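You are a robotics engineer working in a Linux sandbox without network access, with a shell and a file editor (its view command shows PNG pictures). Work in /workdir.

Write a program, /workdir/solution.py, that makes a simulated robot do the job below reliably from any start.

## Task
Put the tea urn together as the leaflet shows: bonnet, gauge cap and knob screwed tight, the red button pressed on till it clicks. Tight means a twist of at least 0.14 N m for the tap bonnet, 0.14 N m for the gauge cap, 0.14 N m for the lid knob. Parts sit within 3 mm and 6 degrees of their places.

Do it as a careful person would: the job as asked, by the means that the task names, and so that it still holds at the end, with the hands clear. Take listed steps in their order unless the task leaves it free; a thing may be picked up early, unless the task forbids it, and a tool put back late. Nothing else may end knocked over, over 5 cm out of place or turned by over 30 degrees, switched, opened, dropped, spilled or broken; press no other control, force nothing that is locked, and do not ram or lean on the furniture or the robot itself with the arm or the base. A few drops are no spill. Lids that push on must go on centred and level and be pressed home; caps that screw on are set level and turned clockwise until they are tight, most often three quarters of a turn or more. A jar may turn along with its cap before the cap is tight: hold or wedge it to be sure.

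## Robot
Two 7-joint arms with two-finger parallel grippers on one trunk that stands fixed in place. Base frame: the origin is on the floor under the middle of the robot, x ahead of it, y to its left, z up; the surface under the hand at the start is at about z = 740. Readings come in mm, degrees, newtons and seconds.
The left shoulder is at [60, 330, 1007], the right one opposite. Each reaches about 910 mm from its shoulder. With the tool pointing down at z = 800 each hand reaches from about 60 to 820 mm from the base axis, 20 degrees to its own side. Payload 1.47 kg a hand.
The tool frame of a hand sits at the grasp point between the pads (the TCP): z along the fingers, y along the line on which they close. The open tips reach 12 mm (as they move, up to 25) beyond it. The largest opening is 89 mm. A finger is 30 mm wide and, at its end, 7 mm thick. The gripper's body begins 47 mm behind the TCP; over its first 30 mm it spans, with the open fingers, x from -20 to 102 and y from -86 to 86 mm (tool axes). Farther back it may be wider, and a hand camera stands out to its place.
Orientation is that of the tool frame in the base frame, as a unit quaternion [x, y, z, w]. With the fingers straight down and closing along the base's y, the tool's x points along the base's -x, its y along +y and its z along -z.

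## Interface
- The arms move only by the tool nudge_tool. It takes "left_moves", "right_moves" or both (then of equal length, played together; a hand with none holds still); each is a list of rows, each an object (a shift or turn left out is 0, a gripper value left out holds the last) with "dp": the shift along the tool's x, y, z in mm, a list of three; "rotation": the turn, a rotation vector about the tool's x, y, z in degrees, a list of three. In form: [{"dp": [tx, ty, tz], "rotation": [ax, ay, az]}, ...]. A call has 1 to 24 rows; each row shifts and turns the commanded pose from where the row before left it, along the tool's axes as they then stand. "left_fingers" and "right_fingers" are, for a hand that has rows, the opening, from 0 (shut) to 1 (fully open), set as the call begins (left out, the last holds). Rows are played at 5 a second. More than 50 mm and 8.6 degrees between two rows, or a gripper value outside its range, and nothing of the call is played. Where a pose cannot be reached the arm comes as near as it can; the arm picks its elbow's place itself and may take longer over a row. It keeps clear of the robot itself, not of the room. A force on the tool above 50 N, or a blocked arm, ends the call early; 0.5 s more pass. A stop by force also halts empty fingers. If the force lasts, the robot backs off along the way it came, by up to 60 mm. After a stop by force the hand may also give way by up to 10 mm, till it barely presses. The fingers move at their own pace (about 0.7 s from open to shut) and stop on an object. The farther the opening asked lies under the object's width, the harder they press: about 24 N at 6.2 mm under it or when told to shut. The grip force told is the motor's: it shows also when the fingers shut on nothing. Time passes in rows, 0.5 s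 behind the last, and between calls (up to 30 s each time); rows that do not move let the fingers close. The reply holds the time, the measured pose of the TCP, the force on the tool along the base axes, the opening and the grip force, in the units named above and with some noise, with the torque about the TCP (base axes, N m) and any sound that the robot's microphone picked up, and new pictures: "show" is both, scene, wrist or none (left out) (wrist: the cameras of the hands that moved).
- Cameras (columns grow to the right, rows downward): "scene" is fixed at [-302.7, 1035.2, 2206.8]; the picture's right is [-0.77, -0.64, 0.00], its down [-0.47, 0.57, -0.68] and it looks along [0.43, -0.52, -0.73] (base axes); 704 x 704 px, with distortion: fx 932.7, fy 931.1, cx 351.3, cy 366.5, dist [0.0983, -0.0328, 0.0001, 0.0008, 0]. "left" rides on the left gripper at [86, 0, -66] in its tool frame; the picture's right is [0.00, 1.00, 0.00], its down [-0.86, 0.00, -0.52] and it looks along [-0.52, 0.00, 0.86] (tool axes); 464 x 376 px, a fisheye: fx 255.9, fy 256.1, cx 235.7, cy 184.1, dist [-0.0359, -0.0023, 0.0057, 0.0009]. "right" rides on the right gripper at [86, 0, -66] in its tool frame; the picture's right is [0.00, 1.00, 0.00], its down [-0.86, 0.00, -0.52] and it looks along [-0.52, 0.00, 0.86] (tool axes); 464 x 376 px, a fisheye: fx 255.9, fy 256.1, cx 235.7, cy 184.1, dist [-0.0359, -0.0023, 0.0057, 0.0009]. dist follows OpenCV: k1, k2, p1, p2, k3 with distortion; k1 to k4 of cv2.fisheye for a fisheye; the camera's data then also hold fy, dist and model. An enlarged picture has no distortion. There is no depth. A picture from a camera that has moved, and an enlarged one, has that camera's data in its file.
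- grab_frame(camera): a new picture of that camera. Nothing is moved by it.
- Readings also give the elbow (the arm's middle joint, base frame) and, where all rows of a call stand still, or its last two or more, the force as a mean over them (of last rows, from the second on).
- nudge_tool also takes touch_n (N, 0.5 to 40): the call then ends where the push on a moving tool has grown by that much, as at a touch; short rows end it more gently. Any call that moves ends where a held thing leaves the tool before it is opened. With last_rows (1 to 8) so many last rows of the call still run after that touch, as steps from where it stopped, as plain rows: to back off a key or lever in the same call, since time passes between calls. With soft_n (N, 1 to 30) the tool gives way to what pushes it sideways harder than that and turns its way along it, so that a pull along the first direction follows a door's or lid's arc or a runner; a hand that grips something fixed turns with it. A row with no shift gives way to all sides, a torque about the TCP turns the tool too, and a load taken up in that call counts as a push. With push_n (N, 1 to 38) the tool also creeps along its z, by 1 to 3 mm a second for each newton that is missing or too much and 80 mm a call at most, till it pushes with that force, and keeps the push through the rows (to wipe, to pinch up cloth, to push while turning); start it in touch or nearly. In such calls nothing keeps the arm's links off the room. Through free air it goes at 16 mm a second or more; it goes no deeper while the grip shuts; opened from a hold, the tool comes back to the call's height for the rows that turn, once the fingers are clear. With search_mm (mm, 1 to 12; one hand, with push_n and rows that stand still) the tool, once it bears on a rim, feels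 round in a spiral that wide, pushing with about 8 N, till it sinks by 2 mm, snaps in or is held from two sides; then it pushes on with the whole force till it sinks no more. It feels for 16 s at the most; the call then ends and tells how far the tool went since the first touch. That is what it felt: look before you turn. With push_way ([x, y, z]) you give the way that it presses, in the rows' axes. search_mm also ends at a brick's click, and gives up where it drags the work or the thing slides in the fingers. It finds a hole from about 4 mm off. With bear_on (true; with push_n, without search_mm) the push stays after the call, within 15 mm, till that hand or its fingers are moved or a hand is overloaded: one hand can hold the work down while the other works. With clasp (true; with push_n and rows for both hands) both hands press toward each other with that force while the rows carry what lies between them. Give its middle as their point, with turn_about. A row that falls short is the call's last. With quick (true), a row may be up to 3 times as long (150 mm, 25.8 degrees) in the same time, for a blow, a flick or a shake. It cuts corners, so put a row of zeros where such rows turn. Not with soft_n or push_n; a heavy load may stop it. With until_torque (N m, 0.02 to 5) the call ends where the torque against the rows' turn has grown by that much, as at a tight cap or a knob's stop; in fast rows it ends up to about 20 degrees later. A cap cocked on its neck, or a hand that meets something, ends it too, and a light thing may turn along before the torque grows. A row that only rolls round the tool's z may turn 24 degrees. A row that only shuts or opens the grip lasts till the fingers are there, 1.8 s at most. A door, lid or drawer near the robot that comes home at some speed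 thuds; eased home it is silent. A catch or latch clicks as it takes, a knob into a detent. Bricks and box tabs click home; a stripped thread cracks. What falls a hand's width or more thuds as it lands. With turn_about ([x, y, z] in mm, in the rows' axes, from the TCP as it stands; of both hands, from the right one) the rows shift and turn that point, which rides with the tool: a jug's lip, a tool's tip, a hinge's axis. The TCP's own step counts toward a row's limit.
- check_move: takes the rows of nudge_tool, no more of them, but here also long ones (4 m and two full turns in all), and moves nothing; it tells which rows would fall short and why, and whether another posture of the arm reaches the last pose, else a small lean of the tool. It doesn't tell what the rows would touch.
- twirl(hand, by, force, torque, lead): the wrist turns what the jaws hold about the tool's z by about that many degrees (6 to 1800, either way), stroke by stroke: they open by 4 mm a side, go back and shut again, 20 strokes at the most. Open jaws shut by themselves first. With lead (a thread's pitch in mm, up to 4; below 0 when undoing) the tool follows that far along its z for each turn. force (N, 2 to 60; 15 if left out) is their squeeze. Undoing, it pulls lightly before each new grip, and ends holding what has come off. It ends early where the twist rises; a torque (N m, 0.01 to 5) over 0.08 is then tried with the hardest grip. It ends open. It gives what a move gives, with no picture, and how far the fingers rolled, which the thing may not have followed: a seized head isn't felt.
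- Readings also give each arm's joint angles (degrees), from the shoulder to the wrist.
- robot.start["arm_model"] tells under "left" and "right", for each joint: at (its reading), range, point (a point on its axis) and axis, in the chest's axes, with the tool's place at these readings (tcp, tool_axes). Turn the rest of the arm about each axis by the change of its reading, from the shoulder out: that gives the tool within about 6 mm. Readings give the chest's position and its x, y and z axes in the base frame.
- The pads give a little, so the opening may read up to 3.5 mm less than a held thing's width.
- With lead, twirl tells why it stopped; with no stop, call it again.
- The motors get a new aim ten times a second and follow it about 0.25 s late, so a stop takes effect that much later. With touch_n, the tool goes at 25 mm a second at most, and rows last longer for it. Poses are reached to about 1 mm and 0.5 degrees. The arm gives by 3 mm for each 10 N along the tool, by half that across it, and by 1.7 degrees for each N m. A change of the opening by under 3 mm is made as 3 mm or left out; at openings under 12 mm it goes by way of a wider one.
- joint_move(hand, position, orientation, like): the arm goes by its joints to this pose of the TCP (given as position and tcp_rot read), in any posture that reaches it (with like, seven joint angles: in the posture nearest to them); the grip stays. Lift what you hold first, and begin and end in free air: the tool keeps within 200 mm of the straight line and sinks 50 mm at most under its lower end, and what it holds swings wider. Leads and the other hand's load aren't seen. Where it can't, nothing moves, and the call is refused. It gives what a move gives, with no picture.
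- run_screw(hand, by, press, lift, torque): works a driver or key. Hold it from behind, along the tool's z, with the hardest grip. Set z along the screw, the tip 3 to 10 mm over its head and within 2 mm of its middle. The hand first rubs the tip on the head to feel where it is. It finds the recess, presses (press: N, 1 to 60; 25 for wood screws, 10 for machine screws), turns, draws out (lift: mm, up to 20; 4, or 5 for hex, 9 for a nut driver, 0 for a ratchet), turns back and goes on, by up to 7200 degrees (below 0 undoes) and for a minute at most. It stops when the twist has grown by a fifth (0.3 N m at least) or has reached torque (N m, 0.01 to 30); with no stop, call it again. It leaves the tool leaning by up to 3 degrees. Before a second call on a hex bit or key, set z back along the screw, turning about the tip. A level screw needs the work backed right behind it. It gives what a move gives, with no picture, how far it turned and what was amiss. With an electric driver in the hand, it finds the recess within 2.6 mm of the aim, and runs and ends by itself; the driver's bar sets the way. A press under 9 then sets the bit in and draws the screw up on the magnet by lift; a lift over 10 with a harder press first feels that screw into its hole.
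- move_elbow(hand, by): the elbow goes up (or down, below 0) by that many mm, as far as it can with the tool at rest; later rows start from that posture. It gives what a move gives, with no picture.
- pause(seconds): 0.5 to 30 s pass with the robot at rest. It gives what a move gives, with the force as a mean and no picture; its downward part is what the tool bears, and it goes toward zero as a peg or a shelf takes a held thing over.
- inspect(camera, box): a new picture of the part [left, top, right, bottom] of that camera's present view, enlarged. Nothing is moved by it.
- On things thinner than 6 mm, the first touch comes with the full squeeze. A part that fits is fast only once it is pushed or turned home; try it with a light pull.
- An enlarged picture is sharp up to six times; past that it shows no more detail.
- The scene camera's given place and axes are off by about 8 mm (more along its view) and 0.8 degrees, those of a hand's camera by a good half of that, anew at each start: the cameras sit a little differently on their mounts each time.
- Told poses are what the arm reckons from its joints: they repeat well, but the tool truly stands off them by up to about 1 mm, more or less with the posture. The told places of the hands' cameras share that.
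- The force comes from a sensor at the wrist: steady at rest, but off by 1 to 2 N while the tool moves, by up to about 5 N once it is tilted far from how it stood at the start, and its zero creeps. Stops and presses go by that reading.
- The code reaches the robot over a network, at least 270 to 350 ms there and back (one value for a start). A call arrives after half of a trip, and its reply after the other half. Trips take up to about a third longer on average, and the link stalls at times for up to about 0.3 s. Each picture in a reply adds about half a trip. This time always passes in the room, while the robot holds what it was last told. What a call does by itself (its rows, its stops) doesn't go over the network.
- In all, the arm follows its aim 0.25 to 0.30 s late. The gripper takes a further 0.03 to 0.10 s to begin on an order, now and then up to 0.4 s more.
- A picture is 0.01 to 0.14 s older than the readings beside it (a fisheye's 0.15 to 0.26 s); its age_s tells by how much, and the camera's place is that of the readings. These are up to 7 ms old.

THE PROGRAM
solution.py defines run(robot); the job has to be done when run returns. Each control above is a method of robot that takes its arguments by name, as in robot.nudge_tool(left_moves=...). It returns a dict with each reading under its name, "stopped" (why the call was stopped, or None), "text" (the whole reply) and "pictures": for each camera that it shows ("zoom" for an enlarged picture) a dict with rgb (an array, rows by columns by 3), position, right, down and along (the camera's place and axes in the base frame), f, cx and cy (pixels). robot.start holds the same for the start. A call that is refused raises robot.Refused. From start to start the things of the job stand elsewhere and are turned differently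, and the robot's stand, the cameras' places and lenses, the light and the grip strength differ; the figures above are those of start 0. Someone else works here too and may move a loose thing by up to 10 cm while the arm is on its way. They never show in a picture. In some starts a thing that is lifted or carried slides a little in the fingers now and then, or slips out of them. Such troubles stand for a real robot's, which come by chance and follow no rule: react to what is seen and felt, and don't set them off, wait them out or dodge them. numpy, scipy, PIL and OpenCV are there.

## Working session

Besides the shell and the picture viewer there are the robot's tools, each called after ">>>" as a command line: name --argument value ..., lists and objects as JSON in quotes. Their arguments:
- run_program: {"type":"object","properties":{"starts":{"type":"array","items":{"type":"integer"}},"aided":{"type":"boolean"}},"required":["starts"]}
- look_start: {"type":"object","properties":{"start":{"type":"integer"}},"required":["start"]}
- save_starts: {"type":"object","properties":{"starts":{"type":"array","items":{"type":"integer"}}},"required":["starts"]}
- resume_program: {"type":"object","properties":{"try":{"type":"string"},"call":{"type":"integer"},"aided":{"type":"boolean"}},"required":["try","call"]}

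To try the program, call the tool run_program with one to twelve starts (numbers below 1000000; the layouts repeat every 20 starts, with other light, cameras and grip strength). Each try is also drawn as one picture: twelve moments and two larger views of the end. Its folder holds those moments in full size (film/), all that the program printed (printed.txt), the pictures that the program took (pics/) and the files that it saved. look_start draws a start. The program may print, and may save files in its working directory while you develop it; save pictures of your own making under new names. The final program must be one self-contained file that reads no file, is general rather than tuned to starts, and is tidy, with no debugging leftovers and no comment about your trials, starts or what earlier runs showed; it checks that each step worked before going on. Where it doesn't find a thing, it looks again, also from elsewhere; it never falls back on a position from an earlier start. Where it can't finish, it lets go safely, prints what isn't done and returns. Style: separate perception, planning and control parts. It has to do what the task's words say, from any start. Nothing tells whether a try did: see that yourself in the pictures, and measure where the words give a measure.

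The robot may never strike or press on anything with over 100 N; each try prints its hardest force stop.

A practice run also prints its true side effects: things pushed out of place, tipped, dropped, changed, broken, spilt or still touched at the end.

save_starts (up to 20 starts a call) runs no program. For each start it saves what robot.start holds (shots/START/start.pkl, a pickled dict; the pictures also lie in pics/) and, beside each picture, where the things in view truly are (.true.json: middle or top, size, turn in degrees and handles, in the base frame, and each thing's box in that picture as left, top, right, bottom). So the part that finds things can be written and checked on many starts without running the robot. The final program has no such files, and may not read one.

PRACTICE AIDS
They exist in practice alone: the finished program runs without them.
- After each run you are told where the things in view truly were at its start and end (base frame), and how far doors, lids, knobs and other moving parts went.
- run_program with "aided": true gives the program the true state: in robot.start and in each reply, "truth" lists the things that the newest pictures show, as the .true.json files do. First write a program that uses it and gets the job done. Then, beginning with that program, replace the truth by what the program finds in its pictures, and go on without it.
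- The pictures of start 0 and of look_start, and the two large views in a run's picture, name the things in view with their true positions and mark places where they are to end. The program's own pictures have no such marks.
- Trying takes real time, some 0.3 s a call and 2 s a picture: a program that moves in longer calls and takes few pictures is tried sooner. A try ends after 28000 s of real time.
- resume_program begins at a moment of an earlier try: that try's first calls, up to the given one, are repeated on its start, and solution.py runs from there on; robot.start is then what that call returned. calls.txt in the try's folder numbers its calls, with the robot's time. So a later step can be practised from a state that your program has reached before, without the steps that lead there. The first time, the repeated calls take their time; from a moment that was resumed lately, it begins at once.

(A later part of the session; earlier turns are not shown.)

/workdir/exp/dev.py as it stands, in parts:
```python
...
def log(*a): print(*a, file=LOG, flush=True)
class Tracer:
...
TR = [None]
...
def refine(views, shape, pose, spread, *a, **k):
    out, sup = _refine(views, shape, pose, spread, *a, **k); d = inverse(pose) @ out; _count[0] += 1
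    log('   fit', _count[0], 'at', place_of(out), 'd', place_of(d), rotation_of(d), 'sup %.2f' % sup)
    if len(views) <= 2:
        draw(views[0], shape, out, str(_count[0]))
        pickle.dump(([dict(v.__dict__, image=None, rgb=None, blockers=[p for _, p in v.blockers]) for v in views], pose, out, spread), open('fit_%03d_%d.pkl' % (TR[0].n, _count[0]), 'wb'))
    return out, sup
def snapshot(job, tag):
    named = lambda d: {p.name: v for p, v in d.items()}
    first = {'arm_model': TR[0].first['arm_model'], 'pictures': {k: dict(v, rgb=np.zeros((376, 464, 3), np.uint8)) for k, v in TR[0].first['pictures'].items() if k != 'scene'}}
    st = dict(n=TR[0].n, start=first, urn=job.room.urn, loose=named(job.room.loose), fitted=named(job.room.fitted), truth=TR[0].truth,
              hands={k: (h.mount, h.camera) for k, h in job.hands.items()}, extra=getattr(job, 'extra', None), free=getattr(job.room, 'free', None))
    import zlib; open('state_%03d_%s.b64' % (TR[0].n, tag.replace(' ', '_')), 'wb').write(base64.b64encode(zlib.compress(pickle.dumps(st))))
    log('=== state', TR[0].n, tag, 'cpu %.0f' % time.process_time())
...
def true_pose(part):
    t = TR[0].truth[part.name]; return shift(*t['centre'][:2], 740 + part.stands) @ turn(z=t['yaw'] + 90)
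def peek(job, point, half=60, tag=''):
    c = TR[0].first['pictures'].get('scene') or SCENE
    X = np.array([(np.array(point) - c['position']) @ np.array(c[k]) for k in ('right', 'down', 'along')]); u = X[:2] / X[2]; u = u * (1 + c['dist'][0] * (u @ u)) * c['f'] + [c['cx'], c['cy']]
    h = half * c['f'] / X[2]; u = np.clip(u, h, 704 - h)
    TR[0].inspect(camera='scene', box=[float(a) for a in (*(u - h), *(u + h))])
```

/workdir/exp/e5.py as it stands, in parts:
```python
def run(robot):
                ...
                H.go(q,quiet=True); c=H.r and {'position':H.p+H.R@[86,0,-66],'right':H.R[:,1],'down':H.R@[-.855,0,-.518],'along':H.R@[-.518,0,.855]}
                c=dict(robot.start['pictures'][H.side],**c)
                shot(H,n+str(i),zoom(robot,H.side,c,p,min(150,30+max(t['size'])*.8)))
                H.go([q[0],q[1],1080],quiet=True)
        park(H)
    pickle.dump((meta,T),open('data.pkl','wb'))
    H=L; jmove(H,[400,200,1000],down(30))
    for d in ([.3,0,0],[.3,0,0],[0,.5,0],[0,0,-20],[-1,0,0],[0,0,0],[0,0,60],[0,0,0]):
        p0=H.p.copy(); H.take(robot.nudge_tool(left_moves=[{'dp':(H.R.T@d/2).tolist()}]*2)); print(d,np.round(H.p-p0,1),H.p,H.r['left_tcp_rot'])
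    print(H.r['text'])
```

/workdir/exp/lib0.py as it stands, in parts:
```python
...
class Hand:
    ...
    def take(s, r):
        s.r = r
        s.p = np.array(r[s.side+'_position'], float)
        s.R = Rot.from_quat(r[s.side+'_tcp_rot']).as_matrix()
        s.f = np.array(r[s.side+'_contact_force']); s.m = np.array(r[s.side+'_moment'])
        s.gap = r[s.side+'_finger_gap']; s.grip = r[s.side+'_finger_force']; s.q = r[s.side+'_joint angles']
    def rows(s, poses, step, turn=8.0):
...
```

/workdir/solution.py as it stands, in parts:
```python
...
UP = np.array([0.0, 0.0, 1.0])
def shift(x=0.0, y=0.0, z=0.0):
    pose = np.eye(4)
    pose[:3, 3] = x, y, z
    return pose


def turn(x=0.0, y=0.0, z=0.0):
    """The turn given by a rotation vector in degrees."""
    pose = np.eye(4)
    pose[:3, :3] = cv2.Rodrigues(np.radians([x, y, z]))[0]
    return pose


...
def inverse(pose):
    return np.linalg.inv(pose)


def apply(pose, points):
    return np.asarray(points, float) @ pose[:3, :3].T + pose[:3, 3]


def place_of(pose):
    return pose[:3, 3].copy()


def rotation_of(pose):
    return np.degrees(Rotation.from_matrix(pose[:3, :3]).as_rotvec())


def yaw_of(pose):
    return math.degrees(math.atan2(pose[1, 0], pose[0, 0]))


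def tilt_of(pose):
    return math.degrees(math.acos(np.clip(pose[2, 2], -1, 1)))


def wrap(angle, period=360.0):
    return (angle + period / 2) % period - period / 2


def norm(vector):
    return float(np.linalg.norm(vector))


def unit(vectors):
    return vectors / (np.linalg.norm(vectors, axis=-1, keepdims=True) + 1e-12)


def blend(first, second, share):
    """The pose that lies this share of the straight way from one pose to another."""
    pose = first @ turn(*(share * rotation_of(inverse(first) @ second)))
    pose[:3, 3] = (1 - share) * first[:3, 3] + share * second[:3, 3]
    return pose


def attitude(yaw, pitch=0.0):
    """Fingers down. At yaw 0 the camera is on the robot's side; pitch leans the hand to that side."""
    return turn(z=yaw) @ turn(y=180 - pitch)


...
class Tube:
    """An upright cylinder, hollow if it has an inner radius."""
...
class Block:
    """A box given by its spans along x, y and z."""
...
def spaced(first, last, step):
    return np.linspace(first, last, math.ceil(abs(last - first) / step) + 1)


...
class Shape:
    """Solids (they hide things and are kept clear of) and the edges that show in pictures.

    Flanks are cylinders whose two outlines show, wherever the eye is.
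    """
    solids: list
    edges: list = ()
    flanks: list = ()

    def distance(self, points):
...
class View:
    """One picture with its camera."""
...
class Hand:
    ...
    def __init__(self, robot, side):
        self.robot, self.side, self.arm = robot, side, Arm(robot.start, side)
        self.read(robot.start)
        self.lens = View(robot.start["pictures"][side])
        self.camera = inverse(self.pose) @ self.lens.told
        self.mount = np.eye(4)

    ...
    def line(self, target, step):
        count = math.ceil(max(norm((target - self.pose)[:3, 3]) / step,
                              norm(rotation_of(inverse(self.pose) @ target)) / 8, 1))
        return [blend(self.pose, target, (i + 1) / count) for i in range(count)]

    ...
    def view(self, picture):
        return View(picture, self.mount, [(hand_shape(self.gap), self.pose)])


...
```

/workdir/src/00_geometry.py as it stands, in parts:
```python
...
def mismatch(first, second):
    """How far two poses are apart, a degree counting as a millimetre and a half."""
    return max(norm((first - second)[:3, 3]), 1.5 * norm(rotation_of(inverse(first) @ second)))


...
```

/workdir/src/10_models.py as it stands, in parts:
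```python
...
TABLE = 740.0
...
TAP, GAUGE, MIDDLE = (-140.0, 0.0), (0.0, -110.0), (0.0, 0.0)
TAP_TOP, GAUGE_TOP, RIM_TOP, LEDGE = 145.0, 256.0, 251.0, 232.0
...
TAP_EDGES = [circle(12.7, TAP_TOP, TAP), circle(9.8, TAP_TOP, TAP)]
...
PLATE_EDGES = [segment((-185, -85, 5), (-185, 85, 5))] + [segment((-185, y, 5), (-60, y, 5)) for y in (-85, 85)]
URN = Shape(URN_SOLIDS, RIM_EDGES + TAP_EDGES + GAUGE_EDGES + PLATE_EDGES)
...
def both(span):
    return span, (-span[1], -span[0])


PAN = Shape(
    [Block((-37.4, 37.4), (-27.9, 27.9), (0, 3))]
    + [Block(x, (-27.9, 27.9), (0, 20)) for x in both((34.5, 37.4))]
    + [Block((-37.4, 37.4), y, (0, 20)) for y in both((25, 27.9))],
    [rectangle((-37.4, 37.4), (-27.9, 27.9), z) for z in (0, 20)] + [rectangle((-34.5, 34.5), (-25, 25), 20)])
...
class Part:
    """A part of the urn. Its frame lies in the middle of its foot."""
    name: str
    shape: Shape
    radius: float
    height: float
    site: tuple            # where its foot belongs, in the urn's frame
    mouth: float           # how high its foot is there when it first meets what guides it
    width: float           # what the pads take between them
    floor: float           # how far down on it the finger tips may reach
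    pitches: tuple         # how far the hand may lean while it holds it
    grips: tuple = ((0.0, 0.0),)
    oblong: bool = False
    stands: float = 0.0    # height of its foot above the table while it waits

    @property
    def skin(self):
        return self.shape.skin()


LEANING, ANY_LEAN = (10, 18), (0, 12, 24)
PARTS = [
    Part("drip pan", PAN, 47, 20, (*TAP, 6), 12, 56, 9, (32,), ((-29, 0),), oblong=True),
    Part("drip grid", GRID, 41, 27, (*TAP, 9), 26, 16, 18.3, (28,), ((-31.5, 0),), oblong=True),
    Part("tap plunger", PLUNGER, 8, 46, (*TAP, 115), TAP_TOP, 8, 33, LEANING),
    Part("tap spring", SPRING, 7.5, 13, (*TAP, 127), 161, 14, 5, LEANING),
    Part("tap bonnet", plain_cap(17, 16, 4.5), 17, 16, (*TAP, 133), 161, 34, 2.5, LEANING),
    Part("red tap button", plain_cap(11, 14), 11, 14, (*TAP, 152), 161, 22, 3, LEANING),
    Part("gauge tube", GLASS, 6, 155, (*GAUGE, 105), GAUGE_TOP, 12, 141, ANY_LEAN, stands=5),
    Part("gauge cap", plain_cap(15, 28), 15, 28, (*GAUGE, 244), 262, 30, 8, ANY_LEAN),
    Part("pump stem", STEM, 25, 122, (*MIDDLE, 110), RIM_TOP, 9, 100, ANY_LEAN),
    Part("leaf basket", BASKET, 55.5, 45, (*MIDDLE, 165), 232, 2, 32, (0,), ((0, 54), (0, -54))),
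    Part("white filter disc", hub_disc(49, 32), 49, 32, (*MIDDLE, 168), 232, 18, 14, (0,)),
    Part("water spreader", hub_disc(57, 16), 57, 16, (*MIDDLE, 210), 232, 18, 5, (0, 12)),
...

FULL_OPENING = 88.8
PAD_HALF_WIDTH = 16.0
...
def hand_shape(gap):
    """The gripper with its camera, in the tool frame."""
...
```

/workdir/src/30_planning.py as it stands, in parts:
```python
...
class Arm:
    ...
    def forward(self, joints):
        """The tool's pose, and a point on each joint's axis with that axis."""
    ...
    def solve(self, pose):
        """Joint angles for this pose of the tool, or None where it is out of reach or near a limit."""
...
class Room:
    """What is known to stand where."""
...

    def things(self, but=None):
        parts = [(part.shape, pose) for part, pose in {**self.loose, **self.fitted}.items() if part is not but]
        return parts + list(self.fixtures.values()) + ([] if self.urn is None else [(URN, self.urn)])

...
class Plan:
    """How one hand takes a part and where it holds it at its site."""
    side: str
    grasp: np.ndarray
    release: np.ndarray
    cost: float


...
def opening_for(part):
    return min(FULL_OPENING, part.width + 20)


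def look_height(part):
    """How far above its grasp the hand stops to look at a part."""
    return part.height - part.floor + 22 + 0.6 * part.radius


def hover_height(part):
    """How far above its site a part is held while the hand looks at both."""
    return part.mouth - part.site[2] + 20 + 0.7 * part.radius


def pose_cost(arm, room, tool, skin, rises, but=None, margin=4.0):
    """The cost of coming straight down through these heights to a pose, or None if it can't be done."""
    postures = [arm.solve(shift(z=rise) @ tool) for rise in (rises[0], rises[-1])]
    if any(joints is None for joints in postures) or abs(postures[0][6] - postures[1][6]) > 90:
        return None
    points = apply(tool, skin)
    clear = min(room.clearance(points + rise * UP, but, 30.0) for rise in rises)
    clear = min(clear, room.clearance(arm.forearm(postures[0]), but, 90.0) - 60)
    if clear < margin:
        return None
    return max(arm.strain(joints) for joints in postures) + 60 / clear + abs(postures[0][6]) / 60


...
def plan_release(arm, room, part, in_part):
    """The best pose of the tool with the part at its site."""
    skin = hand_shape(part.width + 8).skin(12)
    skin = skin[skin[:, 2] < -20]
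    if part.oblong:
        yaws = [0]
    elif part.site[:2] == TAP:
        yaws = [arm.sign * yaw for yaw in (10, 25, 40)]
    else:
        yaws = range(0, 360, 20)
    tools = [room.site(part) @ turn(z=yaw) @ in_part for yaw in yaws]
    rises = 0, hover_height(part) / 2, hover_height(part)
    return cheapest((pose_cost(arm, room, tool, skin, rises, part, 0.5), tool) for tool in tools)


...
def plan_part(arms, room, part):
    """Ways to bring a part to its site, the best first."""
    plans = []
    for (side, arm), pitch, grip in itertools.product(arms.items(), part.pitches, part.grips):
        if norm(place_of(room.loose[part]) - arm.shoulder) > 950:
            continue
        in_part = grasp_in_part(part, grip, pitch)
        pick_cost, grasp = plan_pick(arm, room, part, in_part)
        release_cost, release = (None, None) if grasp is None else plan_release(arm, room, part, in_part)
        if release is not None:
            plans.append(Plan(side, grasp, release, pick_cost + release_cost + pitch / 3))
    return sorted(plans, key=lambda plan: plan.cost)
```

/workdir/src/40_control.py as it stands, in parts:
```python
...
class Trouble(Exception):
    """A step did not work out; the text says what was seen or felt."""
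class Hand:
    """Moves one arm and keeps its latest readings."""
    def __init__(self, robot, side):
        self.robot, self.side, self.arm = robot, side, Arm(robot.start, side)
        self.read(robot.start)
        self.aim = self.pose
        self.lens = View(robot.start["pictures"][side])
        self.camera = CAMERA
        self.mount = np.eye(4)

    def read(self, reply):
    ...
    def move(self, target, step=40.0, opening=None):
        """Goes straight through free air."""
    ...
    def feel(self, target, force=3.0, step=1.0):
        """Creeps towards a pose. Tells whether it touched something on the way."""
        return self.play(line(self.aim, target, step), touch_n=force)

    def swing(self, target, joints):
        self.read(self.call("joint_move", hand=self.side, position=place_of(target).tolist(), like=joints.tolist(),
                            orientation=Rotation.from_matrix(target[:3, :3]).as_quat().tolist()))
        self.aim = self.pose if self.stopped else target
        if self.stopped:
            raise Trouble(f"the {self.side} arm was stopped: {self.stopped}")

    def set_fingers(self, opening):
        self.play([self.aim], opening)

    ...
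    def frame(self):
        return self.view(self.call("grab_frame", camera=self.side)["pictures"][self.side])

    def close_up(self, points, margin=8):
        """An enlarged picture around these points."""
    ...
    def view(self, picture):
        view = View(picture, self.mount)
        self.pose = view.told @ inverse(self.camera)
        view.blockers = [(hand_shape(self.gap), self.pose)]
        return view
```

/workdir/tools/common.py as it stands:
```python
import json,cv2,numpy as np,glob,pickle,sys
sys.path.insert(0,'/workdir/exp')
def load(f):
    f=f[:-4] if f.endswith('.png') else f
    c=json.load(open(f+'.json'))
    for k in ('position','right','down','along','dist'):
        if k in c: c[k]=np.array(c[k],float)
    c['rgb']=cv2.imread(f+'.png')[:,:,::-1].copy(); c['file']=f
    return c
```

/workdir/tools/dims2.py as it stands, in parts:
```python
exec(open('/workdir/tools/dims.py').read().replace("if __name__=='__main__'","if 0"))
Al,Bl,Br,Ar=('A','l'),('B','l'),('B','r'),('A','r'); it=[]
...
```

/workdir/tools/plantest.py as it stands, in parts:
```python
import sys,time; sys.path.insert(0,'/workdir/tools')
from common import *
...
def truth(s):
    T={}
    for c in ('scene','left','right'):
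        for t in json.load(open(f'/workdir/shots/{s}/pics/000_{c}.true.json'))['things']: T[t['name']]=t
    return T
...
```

```bash
cd /workdir; python3 - <<'E'
p='/workdir/src/40_control.py'; s=open(p).read()
s=s.replace('''        view = View(picture, self.mount)
        self.pose = view.told @ inverse(self.camera)
        view.blockers = [(hand_shape(self.gap), self.pose)]
        return view''','''        return View(picture, self.mount, [(hand_shape(self.gap), self.pose)])''')
s=s.replace("self.camera = CAMERA","self.camera = inverse(self.pose) @ self.lens.told")
s+='''
    def travel(self, room, goal, load=None):
        """Goes up, across at a safe height and down again to the goal."""
        route = plan_route(self.arm, room, self.aim, goal, self.body(load))
        if route is None:
            raise Trouble(f"the {self.side} hand has no free way")
        for pose, joints in route:
            if joints is None:
                self.move(pose)
            else:
                self.swing(pose, joints)

    def body(self, load=None):
        """Points all over the hand and what it holds, in the tool frame."""
        skin = hand_shape(self.gap).skin(20)
        return skin if load is None else np.vstack([skin, load])
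'''
open(p,'w').write(s)
p='/workdir/src/30_planning.py'; s=open(p).read()
s=s.replace('''    def things(self''','''    def ceiling(self):
        """Above this height the air is free everywhere."""
        return TABLE + 25 + max([270] + [part.site[2] + part.height for part in self.fitted])

    def things(self''')
s+='''

def way_up(arm, room, pose, body):
    """Two poses: straight up from this one as far as needed or possible, and the nearest one above the ceiling."""
    need = max(0.0, room.ceiling() - apply(pose, body)[:, 2].min())
    risen = next((trial for trial in (shift(z=rise) @ pose for rise in spaced(need, 0, 25))
                  if arm.solve(trial) is not None), pose)
    outward = unit((place_of(pose) - arm.shoulder) * (1, 1, 0))
    for inward in range(0, 301, 30):
        top = shift(*(need * UP - inward * outward)) @ pose
        if arm.solve(top) is not None:
            return risen, top
    return None


def way_across(arm, room, first, last, body, depth=0):
    """Joint moves between two poses above the ceiling, with stops where one move would stray."""
    start, end = arm.solve(first), arm.solve(last)
    poses = [arm.forward(joints)[0] for joints in np.linspace(start, end, 9)]
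    sag = room.ceiling() - min(apply(pose, body)[:, 2].min() for pose in poses)
    if depth < 2 and (sag > 10 or norm((poses[4] - blend(first, last, 0.5))[:3, 3]) > 120):
        halfway = way_up(arm, room, poses[4], body)
        if halfway:
            return (way_across(arm, room, first, halfway[1], body, depth + 1)
                    + way_across(arm, room, halfway[1], last, body, depth + 1))
    return [(last, end)]


def plan_route(arm, room, here, goal, body):
    """Stops on the way to a goal: each a pose, with joint angles unless it is reached on a straight line."""
    up, down = way_up(arm, room, here, body), way_up(arm, room, goal, body)
    if up is None or down is None:
        return None
    stops = [(here, None), (up[0], None), (up[1], None), *way_across(arm, room, up[1], down[1], body),
             (down[0], None), (goal, None)]
    return [stop for before, stop in zip(stops, stops[1:]) if mismatch(before[0], stop[0]) > 0.1
            or stop[1] is not None and mismatch(here, goal) > 0.1]
'''
open(p,'w').write(s)
E
cat > src/50_job.py <<'E'


# ======================================================================================
# The job
# ======================================================================================

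class Job:
    def __init__(self, robot):
        self.hands = {side: Hand(robot, side) for side in ("left", "right")}
        self.arms = {side: hand.arm for side, hand in self.hands.items()}
        self.room = Room()
        for side, arm in self.arms.items():
            self.room.fixtures[side] = Shape([Tube(75, 0, 340)]), shift(*arm.shoulder[:2], TABLE)

    def park(self, hand):
        hand.travel(self.room, shift(330, 430 * hand.arm.sign, 1130) @ attitude(60 * hand.arm.sign))

    def call_on(self, side):
        """The hand of this side, with the other one out of its way."""
        for hand in self.hands.values():
            if hand.side != side:
                self.park(hand)
        return self.hands[side]

    def calibrate(self, hand):
        views = []
        for ahead, yaw in (-90, 0), (-20, 0), (0, 90), (0, 180):
            pose = self.room.urn @ shift(ahead, ahead / 3, 345) @ attitude(yaw * hand.arm.sign)
            hand.travel(self.room, pose)
            views.append(hand.frame())
        hand.mount, self.room.urn, support = calibrate(views, self.room.urn)
        log('cal', place_of(hand.mount), rotation_of(hand.mount), place_of(self.room.urn), yaw_of(self.room.urn), support)

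    def locate(self, hand, part):
        pose = self.room.loose[part]
        view = hand.close_up(apply(pose, part.skin), 20)
        pose = true_pose(part)
        pose, support = refine([view], part.shape, pose, (4, 4, 0, 0, 0, 4 * part.oblong))
        return pose

    def pick(self, part):
        for _ in range(3):
            plan = plan_part(self.arms, self.room, part)[0]
            log('plan', part.name, plan.side, 'pitch %.0f' % (180 - tilt_of(plan.grasp)), 'yaw %.0f -> %.0f' % (wrap(yaw_of(plan.grasp) + 180), wrap(yaw_of(plan.release) + 180)), plan.cost)
            hand = self.call_on(plan.side)
            hand.set_fingers(opening_for(part))
            hand.travel(self.room, shift(z=look_height(part)) @ plan.grasp)
            expected, seen = self.room.loose[part], self.locate(hand, part)
            self.room.loose[part] = seen
            if mismatch(expected, seen) < 12:
                break
        grasp = seen @ inverse(expected) @ plan.grasp
        hand.move(shift(z=part.height - part.floor + 10) @ grasp, 20)
        if hand.feel(grasp, 4, 4):
            raise Trouble(f"the fingers met something beside the {part.name}")
        hand.set_fingers(0)
        if not -4 < hand.gap - part.width < 2:
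            raise Trouble(f"the fingers closed to {hand.gap} mm on the {part.name}")
        held = inverse(hand.pose) @ seen
        held[1, 3] = (inverse(grasp) @ seen)[1, 3]
        del self.room.loose[part]
        view = hand.close_up(apply(hand.pose @ held, part.skin))
        refine([view], part.shape, hand.pose @ held, (1, 1, 0, 0, 0, 2 * part.oblong), (6, 4, 3, 2, 1.5))
        hand.move(shift(z=look_height(part)) @ grasp, 20)
        return hand, plan, held

    def line_up(self, hand, part, plan, held):
        """Holds the part over its site and looks at both. Gives the tool's pose with the part in place."""
        site = self.room.site(part)
        facing = turn(z=0 if part.oblong else yaw_of(plan.release @ held) - yaw_of(site))
        hover = shift(*part.hover) @ site @ facing @ inverse(held)
        hand.travel(self.room, shift(*part.entry) @ hover, apply(held, part.skin))
        hand.move(hover, 20)
        guide = self.room.urn
        view = hand.close_up(np.vstack([apply(hand.pose @ held, part.skin), apply(guide, part.guide.skin())]))
        pose, support = refine([view], part.shape, hand.pose @ held, (1, 1, 2, 1, 1, 2 * part.oblong))
        held = inverse(hand.pose) @ pose
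        view.blockers += [(part.shape, pose), (URN, self.room.urn)]
        guide, support = refine([view], part.guide, guide, (1.5, 1.5, 0, 0, 0, 0))
        return guide @ shift(*part.site) @ facing @ inverse(held), held
E
python3 - <<'E'
p='/workdir/src/10_models.py'; s=open(p).read()
s=s.replace('''    @property
    def skin(self):
        return self.shape.skin()
''','''    @property
    def skin(self):
        return self.shape.skin()

    @property
    def hover(self):
        """Where it is held, from its site, while the hand looks at both."""
        return np.array([-30.0 * self.oblong, 0, self.mouth - self.site[2] + 12 + 0.4 * self.radius])

    @property
    def entry(self):
        """From where the hand comes to that place: the pan and its grid go in under the tap."""
        return np.array([-32.0 * self.oblong, 0, 0])

    @property
    def guide(self):
        return GUIDES[self.name]
''')
s=s.replace('''FULL_OPENING =''','''

def placed(shape, at):
    """The same shape at another place."""
    x, y, z = at
    def moved(solid):
        if isinstance(solid, Block):
            return Block(*(tuple(np.add(span, by)) for span, by in zip((solid.x, solid.y, solid.z), at)))
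        return Tube(solid.outer, solid.low + z, solid.high + z, solid.inner, (solid.at[0] + x, solid.at[1] + y))
    return Shape([*map(moved, shape.solids)], [rows + (x, y, z, 0, 0, 0) for rows in shape.edges], [*map(moved, shape.flanks)])


TAP_MOUTH = Shape([Tube(12.7, 125, TAP_TOP, 9.8, TAP)], TAP_EDGES, [Tube(12.7, 125, TAP_TOP, 0, TAP)])
GUIDES = {
    "drip pan": Shape([Block((-185, -100), (-85, 85), (0, 5))], PLATE_EDGES),
    "drip grid": placed(PAN, DRIP_PAN.site),
    "tap plunger": TAP_MOUTH, "tap spring": TAP_MOUTH, "tap bonnet": TAP_MOUTH, "red tap button": TAP_MOUTH,
}

FULL_OPENING =''')
open(p,'w').write(s)
p='/workdir/src/30_planning.py'; s=open(p).read()
old=s[s.index('def hover_height'):s.index('def pose_cost')]
s=s.replace(old,'').replace("rises = 0, hover_height(part) / 2, hover_height(part)","rises = 0, part.hover[2] / 2, part.hover[2]")
open(p,'w').write(s)
E
cat > exp/m1.py <<'E'
def setup(robot):
    global SCENE
    TR[0] = Tracer(robot); job = Job(TR[0]); T = TR[0].truth
    job.room.urn = shift(*(np.array(T['tea urn']['centre'][:2]) + [50, 18]), 740)
    for p in PARTS:
        if p.name in T: job.room.loose[p] = true_pose(p)
    for h in job.hands.values(): h.move(shift(z=1130 - h.pose[2, 3]) @ h.pose)
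    for side in job.hands: job.calibrate(job.call_on(side))
    for p in PARTS: job.room.loose[p] = true_pose(p)
    return job
_view = Hand.view
def _v(s, pic):
    v = _view(s, pic); c = inverse(s.pose) @ v.told; log('   cam', place_of(c), rotation_of(inverse(s.camera) @ c)); return v
Hand.view = _v
def run(robot):
    job = setup(robot)
    for part in PARTS[:4]:
        snapshot(job, part.name)
        hand, plan, held = job.pick(part)
        tool, held = job.line_up(hand, part, plan, held)
        site = job.room.site(part); peek(job, place_of(site) + part.hover, 70)
        back = -22 if part is DRIP_PAN else 0
        hand.move(shift(back, 0, part.hover[2]) @ tool, 20)
        hand.move(shift(back, 0, part.mouth - part.site[2] + 5) @ tool, 10)
        deepest = {TAP_SPRING: 15}.get(part, -6)
        t = hand.feel(shift(back, 0, deepest) @ tool, 3, 1.5)
        log('TOUCH', part.name, t, place_of(inverse(job.room.urn) @ hand.pose @ held))
        if back:
            hand.feel(shift(0, 0, hand.aim[2, 3] - tool[2, 3] + .5) @ tool, 5, 2)
            log('SLID', place_of(inverse(job.room.urn) @ hand.pose @ held))
        peek(job, place_of(site), 70)
        hand.set_fingers(part.width + 10)
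        hand.move(shift(z=part.hover[2]) @ tool, 10)
        job.room.fitted[part] = site
        view = hand.close_up(apply(site, part.skin), 20); view.blockers.append((URN, job.room.urn))
        refine([view], part.shape, site, (2, 2, 0, 0, 0, 2 * part.oblong)); log('TRUTH', TR[0].truth[part.name])
        if part.oblong: hand.move(shift(*(part.hover + part.entry)) @ tool, 20)
    snapshot(job, 'end')
E
cat > tools/dev.sh <<'E'
#!/bin/bash
# dev.sh main.py [state.b64]
cd /workdir; cat src/[0-9]*.py exp/dev.py > solution.py
[ -n "$2" ] && echo "STATE='$(cat $2)'" >> solution.py
cat $1 >> solution.py; python3 -m py_compile solution.py; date
E
chmod +x tools/dev.sh; tools/dev.sh exp/m1.py
```

```text
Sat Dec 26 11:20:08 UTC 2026
```

```bash
cd /workdir; cat > tools/mock.py <<'E'
"""dry run of solution.py with a kinematic fake robot: mock.py START"""
import sys,os,time; sys.path.insert(0,'/workdir/tools')
from common import *
import runpy
from scipy.spatial.transform import Rotation as Ro
S=int(sys.argv[1]); os.makedirs(f'/tmp/mock{S}',exist_ok=True); os.chdir(f'/tmp/mock{S}')
for f in glob.glob('*'): os.remove(f)
G={'__name__':'sol'}; exec(compile(open('/workdir/solution.py').read(),'/workdir/solution.py','exec'),G)
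class Robot:
    class Refused(Exception): pass
    def __init__(s):
        s.start=pickle.load(open(f'/workdir/shots/{S}/start.pkl','rb')); T={}
        for c in ('scene','left','right'):
            for t in json.load(open(f'/workdir/shots/{S}/pics/000_{c}.true.json'))['things']: T[t['name']]=t
        s.start['truth']=list(T.values()); s.r=dict(s.start); s.P={}; s.C={}; s.t=0
        for k in ('left','right'):
            P=G['shift'](*s.r[k+'_position']); P[:3,:3]=Ro.from_quat(s.r[k+'_tcp_rot']).as_matrix(); s.P[k]=P
            s.C[k]=np.linalg.inv(P)@G['View'](s.start['pictures'][k]).told
    def reply(s,**k):
        for h,P in s.P.items(): s.r[h+'_position']=P[:3,3].round(1); s.r[h+'_tcp_rot']=Ro.from_matrix(P[:3,:3]).as_quat().round(3)
        return dict(s.r,clock=s.t,**k)
    def nudge_tool(s,**k):
        for h in s.P:
            rows=k.get(h+'_moves',[]); assert len(rows)<=24
            for r in rows:
                assert np.linalg.norm(r['dp'])<=50 and np.linalg.norm(r['rotation'])<=8.6,r
                s.P[h]=s.P[h]@G['nudge']([*r['dp'],*r['rotation']]); s.t+=.2
            if h+'_fingers' in k: s.r[h+'_finger_gap']=k[h+'_fingers']*88.8 or max(1.9,s.r[h+'_finger_gap']-20)
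        s.t+=.9; return s.reply()
    def joint_move(s,hand,position,orientation,like):
        s.P[hand]=G['shift'](*position); s.P[hand][:3,:3]=Ro.from_quat(orientation).as_matrix(); s.t+=4; return s.reply()
    def pause(s,seconds): return s.reply()
    def pic(s,c):
        if c=='scene': return s.start['pictures'][c]
        C=s.P[c]@s.C[c]; return dict(s.start['pictures'][c],rgb=np.full((376,464,3),90,np.uint8),position=C[:3,3],right=C[:3,0],down=C[:3,1],along=C[:3,2])
    def grab_frame(s,camera): return s.reply(pictures={camera:s.pic(camera)})
    def inspect(s,camera,box): return s.reply(pictures={'zoom':s.pic(camera)})
R=Robot(); G['run'](R); print('mock done',R.t,'cpu',time.process_time())
E
python3 tools/mock.py 12 2>&1 | tail; grep -v '^   ' /tmp/mock12/log.txt | cut -c1-110 | head -90
```

```text
mock done 212.6999999999991 cpu 7.967080802
#1 1s nudge l 2  p [ 461.8   19.1 1130. ] yaw -0.1 f [0. 0. 0.] m [0. 0. 0.] gap 88.8 0.2   
#2 3s nudge r 2  p [ 409.1 -404.8 1130. ] yaw 0.1 f [0. 0. 0.] m [0. 0. 0.] gap 88.8 0.0   
#3 7s joint r 0  p [ 330. -430. 1130.] yaw -60.0 f [0. 0. 0.] m [0. 0. 0.] gap 88.8 0.0   
#4 11s joint l 0  p [ 370.  -80. 1085.] yaw 0.0 f [0. 0. 0.] m [0. 0. 0.] gap 88.8 0.2   
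#5 grab_frame left 
#6 15s joint l 0  p [ 440.   -56.7 1085. ] yaw 0.0 f [0. 0. 0.] m [0. 0. 0.] gap 88.8 0.2   
#7 grab_frame left 
#8 19s joint l 0  p [ 460.  -50. 1085.] yaw 90.0 f [0. 0. 0.] m [0. 0. 0.] gap 88.8 0.2   
#9 grab_frame left 
#10 23s joint l 0  p [ 460.  -50. 1085.] yaw -180.0 f [0. 0. 0.] m [0. 0. 0.] gap 88.8 0.2   
#11 grab_frame left 
cal [0. 0. 0.] [0. 0. 0.] [460. -50. 740.] 0.0 0.0
#12 27s joint l 0  p [ 330.  430. 1130.] yaw 60.0 f [0. 0. 0.] m [0. 0. 0.] gap 88.8 0.2   
#13 31s joint r 0  p [ 370.  -80. 1085.] yaw 0.0 f [0. 0. 0.] m [0. 0. 0.] gap 88.8 0.0   
#14 grab_frame right 
#15 35s joint r 0  p [ 440.   -56.7 1085. ] yaw 0.0 f [0. 0. 0.] m [0. 0. 0.] gap 88.8 0.0   
#16 grab_frame right 
#17 39s joint r 0  p [ 460.  -50. 1085.] yaw -90.0 f [0. 0. 0.] m [0. 0. 0.] gap 88.8 0.0   
#18 grab_frame right 
#19 43s joint r 0  p [ 460.  -50. 1085.] yaw -180.0 f [0. 0. 0.] m [0. 0. 0.] gap 88.8 0.0   
#20 grab_frame right 
cal [0. 0. 0.] [0. 0. 0.] [460. -50. 740.] 0.0 0.0
=== state 20 drip pan cpu 4
plan drip pan left pitch 32 yaw 130 -> 0 24.270259988648
#21 47s joint r 0  p [ 330. -430. 1130.] yaw -60.0 f [0. 0. 0.] m [0. 0. 0.] gap 88.8 0.0   
#22 48s nudge l 1 {'left_fingers': 0.86} p [ 330.  430. 1130.] yaw 60.0 f [0. 0. 0.] m [0. 0. 0.] gap 76.0 0.2
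#23 52s joint l 0  p [ 518.4  364.8 1057.6] yaw 130.0 f [0. 0. 0.] m [0. 0. 0.] gap 76.0 0.2   
#24 54s nudge l 6  p [518.4 364.8 835.9] yaw 130.0 f [0. 0. 0.] m [0. 0. 0.] gap 76.0 0.2   
#25 inspect left 
#26 55s nudge l 3  p [518.4 364.8 795.7] yaw 130.0 f [0. 0. 0.] m [0. 0. 0.] gap 76.0 0.2   
#27 57s nudge l 6 {'touch_n': 4} p [518.4 364.8 774.7] yaw 130.0 f [0. 0. 0.] m [0. 0. 0.] gap 76.0 0.2   
#28 59s nudge l 1 {'left_fingers': 0.0} p [518.4 364.8 774.7] yaw 130.0 f [0. 0. 0.] m [0. 0. 0.] gap 56.0 0.2
#29 inspect left 
#30 60s nudge l 4  p [518.4 364.8 835.9] yaw 130.0 f [0. 0. 0.] m [0. 0. 0.] gap 56.0 0.2   
#31 62s nudge l 6  p [ 518.4  364.8 1069.7] yaw 130.0 f [0. 0. 0.] m [0. 0. 0.] gap 56.0 0.2   
#32 66s joint l 0  p [ 227.8  -50.  1069.7] yaw -0.0 f [0. 0. 0.] m [0. 0. 0.] gap 56.0 0.2   
#33 69s nudge l 7  p [227.8 -50.  817.5] yaw -0.0 f [0. 0. 0.] m [0. 0. 0.] gap 56.0 0.2   
#34 70s nudge l 2  p [259.8 -50.  817.5] yaw -0.0 f [0. 0. 0.] m [0. 0. 0.] gap 56.0 0.2   
#35 inspect left 
#36 inspect scene 
#37 71s nudge l 1  p [267.8 -50.  817.5] yaw -0.0 f [0. 0. 0.] m [0. 0. 0.] gap 56.0 0.2   
#38 73s nudge l 3  p [267.8 -50.  791.7] yaw -0.0 f [0. 0. 0.] m [0. 0. 0.] gap 56.0 0.2   
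#39 76s nudge l 12 {'touch_n': 3} p [267.8 -50.  774.7] yaw -0.0 f [0. 0. 0.] m [0. 0. 0.] gap 56.0 0.2   
TOUCH drip pan False [-161.93    0.08    0.02]
#40 79s nudge l 12 {'touch_n': 5} p [289.8 -50.  775.2] yaw -0.0 f [0. 0. 0.] m [0. 0. 0.] gap 56.0 0.2   
SLID [-139.93    0.08    0.52]
#41 inspect scene 
#42 80s nudge l 1 {'left_fingers': 0.74} p [289.8 -50.  775.2] yaw -0.0 f [0. 0. 0.] m [0. 0. 0.] gap 66.0 0.2
#43 82s nudge l 5  p [289.8 -50.  817.5] yaw -0.0 f [0. 0. 0.] m [0. 0. 0.] gap 66.0 0.2   
#44 inspect left 
TRUTH {'name': 'drip pan', 'centre': [499.0, 388.0, 750.0], 'size': [56.0, 75.0, 20.0], 'yaw': 40.0, 'tilt': 0
#45 84s nudge l 4  p [227.8 -50.  817.5] yaw -0.0 f [0. 0. 0.] m [0. 0. 0.] gap 66.0 0.2   
=== state 45 drip grid cpu 5
plan drip grid right pitch 28 yaw 85 -> 0 27.214483901027762
#46 86s nudge l 7  p [ 227.8  -50.  1060. ] yaw -0.0 f [0. 0. 0.] m [0. 0. 0.] gap 66.0 0.2   
#47 90s joint l 0  p [ 330.  430. 1130.] yaw 60.0 f [0. 0. 0.] m [0. 0. 0.] gap 66.0 0.2   
#48 91s nudge r 1 {'right_fingers': 0.41} p [ 330. -430. 1130.] yaw -60.0 f [0. 0. 0.] m [0. 0. 0.] gap 36.0 0
#49 95s joint r 0  p [ 481.9 -119.1 1115.2] yaw -166.7 f [0. 0. 0.] m [0. 0. 0.] gap 36.0 0.0   
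#50 99s joint r 0  p [ 269.1  271.8 1063.9] yaw 85.1 f [0. 0. 0.] m [0. 0. 0.] gap 36.0 0.0   
#51 101s nudge r 6  p [269.1 271.8 842.2] yaw 85.1 f [0. 0. 0.] m [0. 0. 0.] gap 36.0 0.0   
#52 inspect right 
#53 103s nudge r 2  p [269.1 271.8 805.6] yaw 85.1 f [0. 0. 0.] m [0. 0. 0.] gap 36.0 0.0   
#54 105s nudge r 5 {'touch_n': 4} p [269.1 271.8 786.9] yaw 85.1 f [0. 0. 0.] m [0. 0. 0.] gap 36.0 0.0   
#55 106s nudge r 1 {'right_fingers': 0.0} p [269.1 271.8 786.9] yaw 85.1 f [0. 0. 0.] m [0. 0. 0.] gap 16.0 0.
#56 inspect right 
#57 107s nudge r 3  p [269.1 271.8 842.2] yaw 85.1 f [0. 0. 0.] m [0. 0. 0.] gap 16.0 0.0   
#58 109s nudge r 6  p [ 269.1  271.8 1081.9] yaw 85.1 f [0. 0. 0.] m [0. 0. 0.] gap 16.0 0.0   
#59 113s joint r 0  p [ 318.3  107.  1097.1] yaw 131.4 f [0. 0. 0.] m [0. 0. 0.] gap 16.0 0.0   
#60 117s joint r 0  p [ 291.3  -50.  1081.9] yaw -179.9 f [0. 0. 0.] m [0. 0. 0.] gap 16.0 0.0   
#61 120s nudge r 7  p [291.3 -50.  841.3] yaw -179.9 f [0. 0. 0.] m [0. 0. 0.] gap 16.0 0.0   
#62 121s nudge r 2  p [323.3 -50.  841.3] yaw -179.9 f [0. 0. 0.] m [0. 0. 0.] gap 16.0 0.0   
#63 inspect right 
#64 inspect scene 
#65 122s nudge r 2  p [353.3 -50.  841.3] yaw -179.9 f [0. 0. 0.] m [0. 0. 0.] gap 16.0 0.0   
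#66 124s nudge r 3  p [353.3 -50.  817.9] yaw -179.9 f [0. 0. 0.] m [0. 0. 0.] gap 16.0 0.0   
#67 128s nudge r 19 {'touch_n': 3} p [353.3 -50.  789.9] yaw -179.9 f [0. 0. 0.] m [0. 0. 0.] gap 16.0 0.0   
TOUCH drip grid False [-140.     -0.04    2.98]
#68 inspect scene 
#69 129s nudge r 1 {'right_fingers': 0.29} p [353.3 -50.  789.9] yaw -179.9 f [0. 0. 0.] m [0. 0. 0.] gap 26.0
#70 132s nudge r 6  p [353.3 -50.  841.3] yaw -179.9 f [0. 0. 0.] m [0. 0. 0.] gap 26.0 0.0   
#71 inspect right 
TRUTH {'name': 'drip grid', 'centre': [272.0, 305.0, 753.0], 'size': [48.0, 67.0, 27.0], 'yaw': 175.0, 'tilt':
#72 133s nudge r 4  p [291.3 -50.  841.3] yaw -179.9 f [0. 0. 0.] m [0. 0. 0.] gap 26.0 0.0   
=== state 72 tap plunger cpu 6
plan tap plunger right pitch 10 yaw -104 -> -25 10.93212564630626
#73 134s nudge r 1 {'right_fingers': 0.32} p [291.3 -50.  841.3] yaw -179.9 f [0. 0. 0.] m [0. 0. 0.] gap 28.0
#74 136s nudge r 6  p [ 291.3  -50.  1064.4] yaw -179.9 f [0. 0. 0.] m [0. 0. 0.] gap 28.0 0.0   
#75 140s joint r 0  p [ 241.1  170.4 1062.2] yaw -104.0 f [0. 0. 0.] m [0. 0. 0.] gap 28.0 0.0   
#76 143s nudge r 6  p [241.1 170.4 839.6] yaw -104.0 f [0. 0. 0.] m [0. 0. 0.] gap 28.0 0.0   
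#77 inspect right 
```

```bash
cd /workdir; python3 - <<'E'
p='/workdir/src/30_planning.py'; s=open(p).read()
s=s.replace('''    side: str
    grasp: np.ndarray''','''    side: str
    in_part: np.ndarray
    grasp: np.ndarray''').replace("Plan(side, grasp, release, pick_cost + release_cost + pitch / 3)","Plan(side, in_part, grasp, release, pick_cost + release_cost + pitch / 3 + max(0, beyond) / 15)")
s=s.replace('''        if norm(place_of(room.loose[part]) - arm.shoulder) > 950:
''','''        beyond = -arm.sign * room.loose[part][1, 3]
        if beyond > 230 or norm(place_of(room.loose[part]) - arm.shoulder) > 950:
''')
open(p,'w').write(s)
p='/workdir/src/50_job.py'; s=open(p).read()
s=s.replace("shift(330, 430 * hand.arm.sign, 1130) @ attitude(60 * hand.arm.sign)","shift(290, 520 * hand.arm.sign, 1110) @ attitude(90 * hand.arm.sign)")
s=s.replace('''        held = inverse(hand.pose) @ seen
        held[1, 3] = (inverse(grasp) @ seen)[1, 3]
''','''        held = inverse(hand.pose) @ grasp @ inverse(plan.in_part)
        held[1, 3] = inverse(plan.in_part)[1, 3]
''')
open(p,'w').write(s)
E
tools/dev.sh exp/m1.py; python3 tools/mock.py 12 2>&1 | tail -5; grep -E '^(plan|TOUCH)' /tmp/mock12/log.txt | cut -c1-110
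```

```text
mock done 202.4999999999994 cpu 7.957381055
plan drip pan left pitch 32 yaw 130 -> 0 24.270259988648
TOUCH drip pan False [-161.93    0.08    0.02]
plan drip grid left pitch 28 yaw 85 -> 0 32.625360476928535
TOUCH drip grid False [-140.      0.04    2.98]
plan tap plunger left pitch 18 yaw 136 -> 25 13.441750681291264
TOUCH tap plunger False [-139.98   -0.04  109.  ]
plan tap spring right pitch 18 yaw -168 -> -25 15.855064974803332
TOUCH tap spring False [-139.96    0.05  142.  ]
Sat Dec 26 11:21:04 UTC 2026
```

>>> run_program --starts '[12]' --aided true

```text
start 12: the program ran to its end; ended at 198 s after 119 calls; force stops 0; side effects: none; picture: runs/012_start12/film.png
truly, at the start (base frame, mm): drip pan middle [499.0, 388.0, 750.0], turned 40.0 degrees; drip grid middle [272.0, 305.0, 753.0], turned 175.0 degrees; tap plunger middle [241.0, 170.0, 763.0], turned 6.0 degrees; tap spring middle [288.0, -269.0, 746.0], turned -138.0 degrees; gauge tube middle [585.0, -374.0, 822.0], turned -90.0 degrees; pump stem middle [299.0, 455.0, 801.0], turned -70.0 degrees; leaf basket middle [557.0, 153.0, 762.0], turned -109.0 degrees; white filter disc middle [378.0, 298.0, 756.0], turned -85.0 degrees; water spreader middle [337.0, 137.0, 748.0], turned -92.0 degrees; sealing ring middle [341.0, -548.0, 745.0], turned 1.0 degrees; urn lid middle [437.0, -280.0, 759.0], turned -78.0 degrees; tap bonnet middle [245.0, -218.0, 748.0], turned -70.0 degrees; red tap button middle [440.0, -416.0, 747.0], turned -67.0 degrees; gauge cap middle [652.0, -200.0, 754.0], turned 44.0 degrees; lid knob middle [611.0, -498.0, 751.0], turned 164.0 degrees; tea urn middle [410.0, -68.0, 868.0], turned -90.0 degrees
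truly, at the end (base frame, mm): drip pan middle [317.0, -50.0, 756.0], turned -89.0 degrees; drip grid middle [317.0, -50.0, 763.0], turned 91.0 degrees; tap plunger middle [321.0, -50.0, 885.0], turned -105.0 degrees; tap spring middle [320.0, -49.0, 880.0], turned 2.0 degrees; gauge tube middle [585.0, -374.0, 822.0], turned -90.0 degrees; pump stem middle [299.0, 455.0, 801.0], turned -70.0 degrees; leaf basket middle [557.0, 153.0, 762.0], turned -109.0 degrees; white filter disc middle [378.0, 298.0, 756.0], turned -85.0 degrees; water spreader middle [337.0, 137.0, 748.0], turned -92.0 degrees; sealing ring middle [341.0, -548.0, 745.0], turned 1.0 degrees; urn lid middle [437.0, -280.0, 759.0], turned -78.0 degrees; tap bonnet middle [245.0, -218.0, 748.0], turned -70.0 degrees; red tap button middle [440.0, -416.0, 747.0], turned -67.0 degrees; gauge cap middle [652.0, -200.0, 754.0], turned 44.0 degrees; lid knob middle [611.0, -498.0, 751.0], turned 164.0 degrees; tea urn middle [410.0, -68.0, 868.0], turned -90.0 degrees
```

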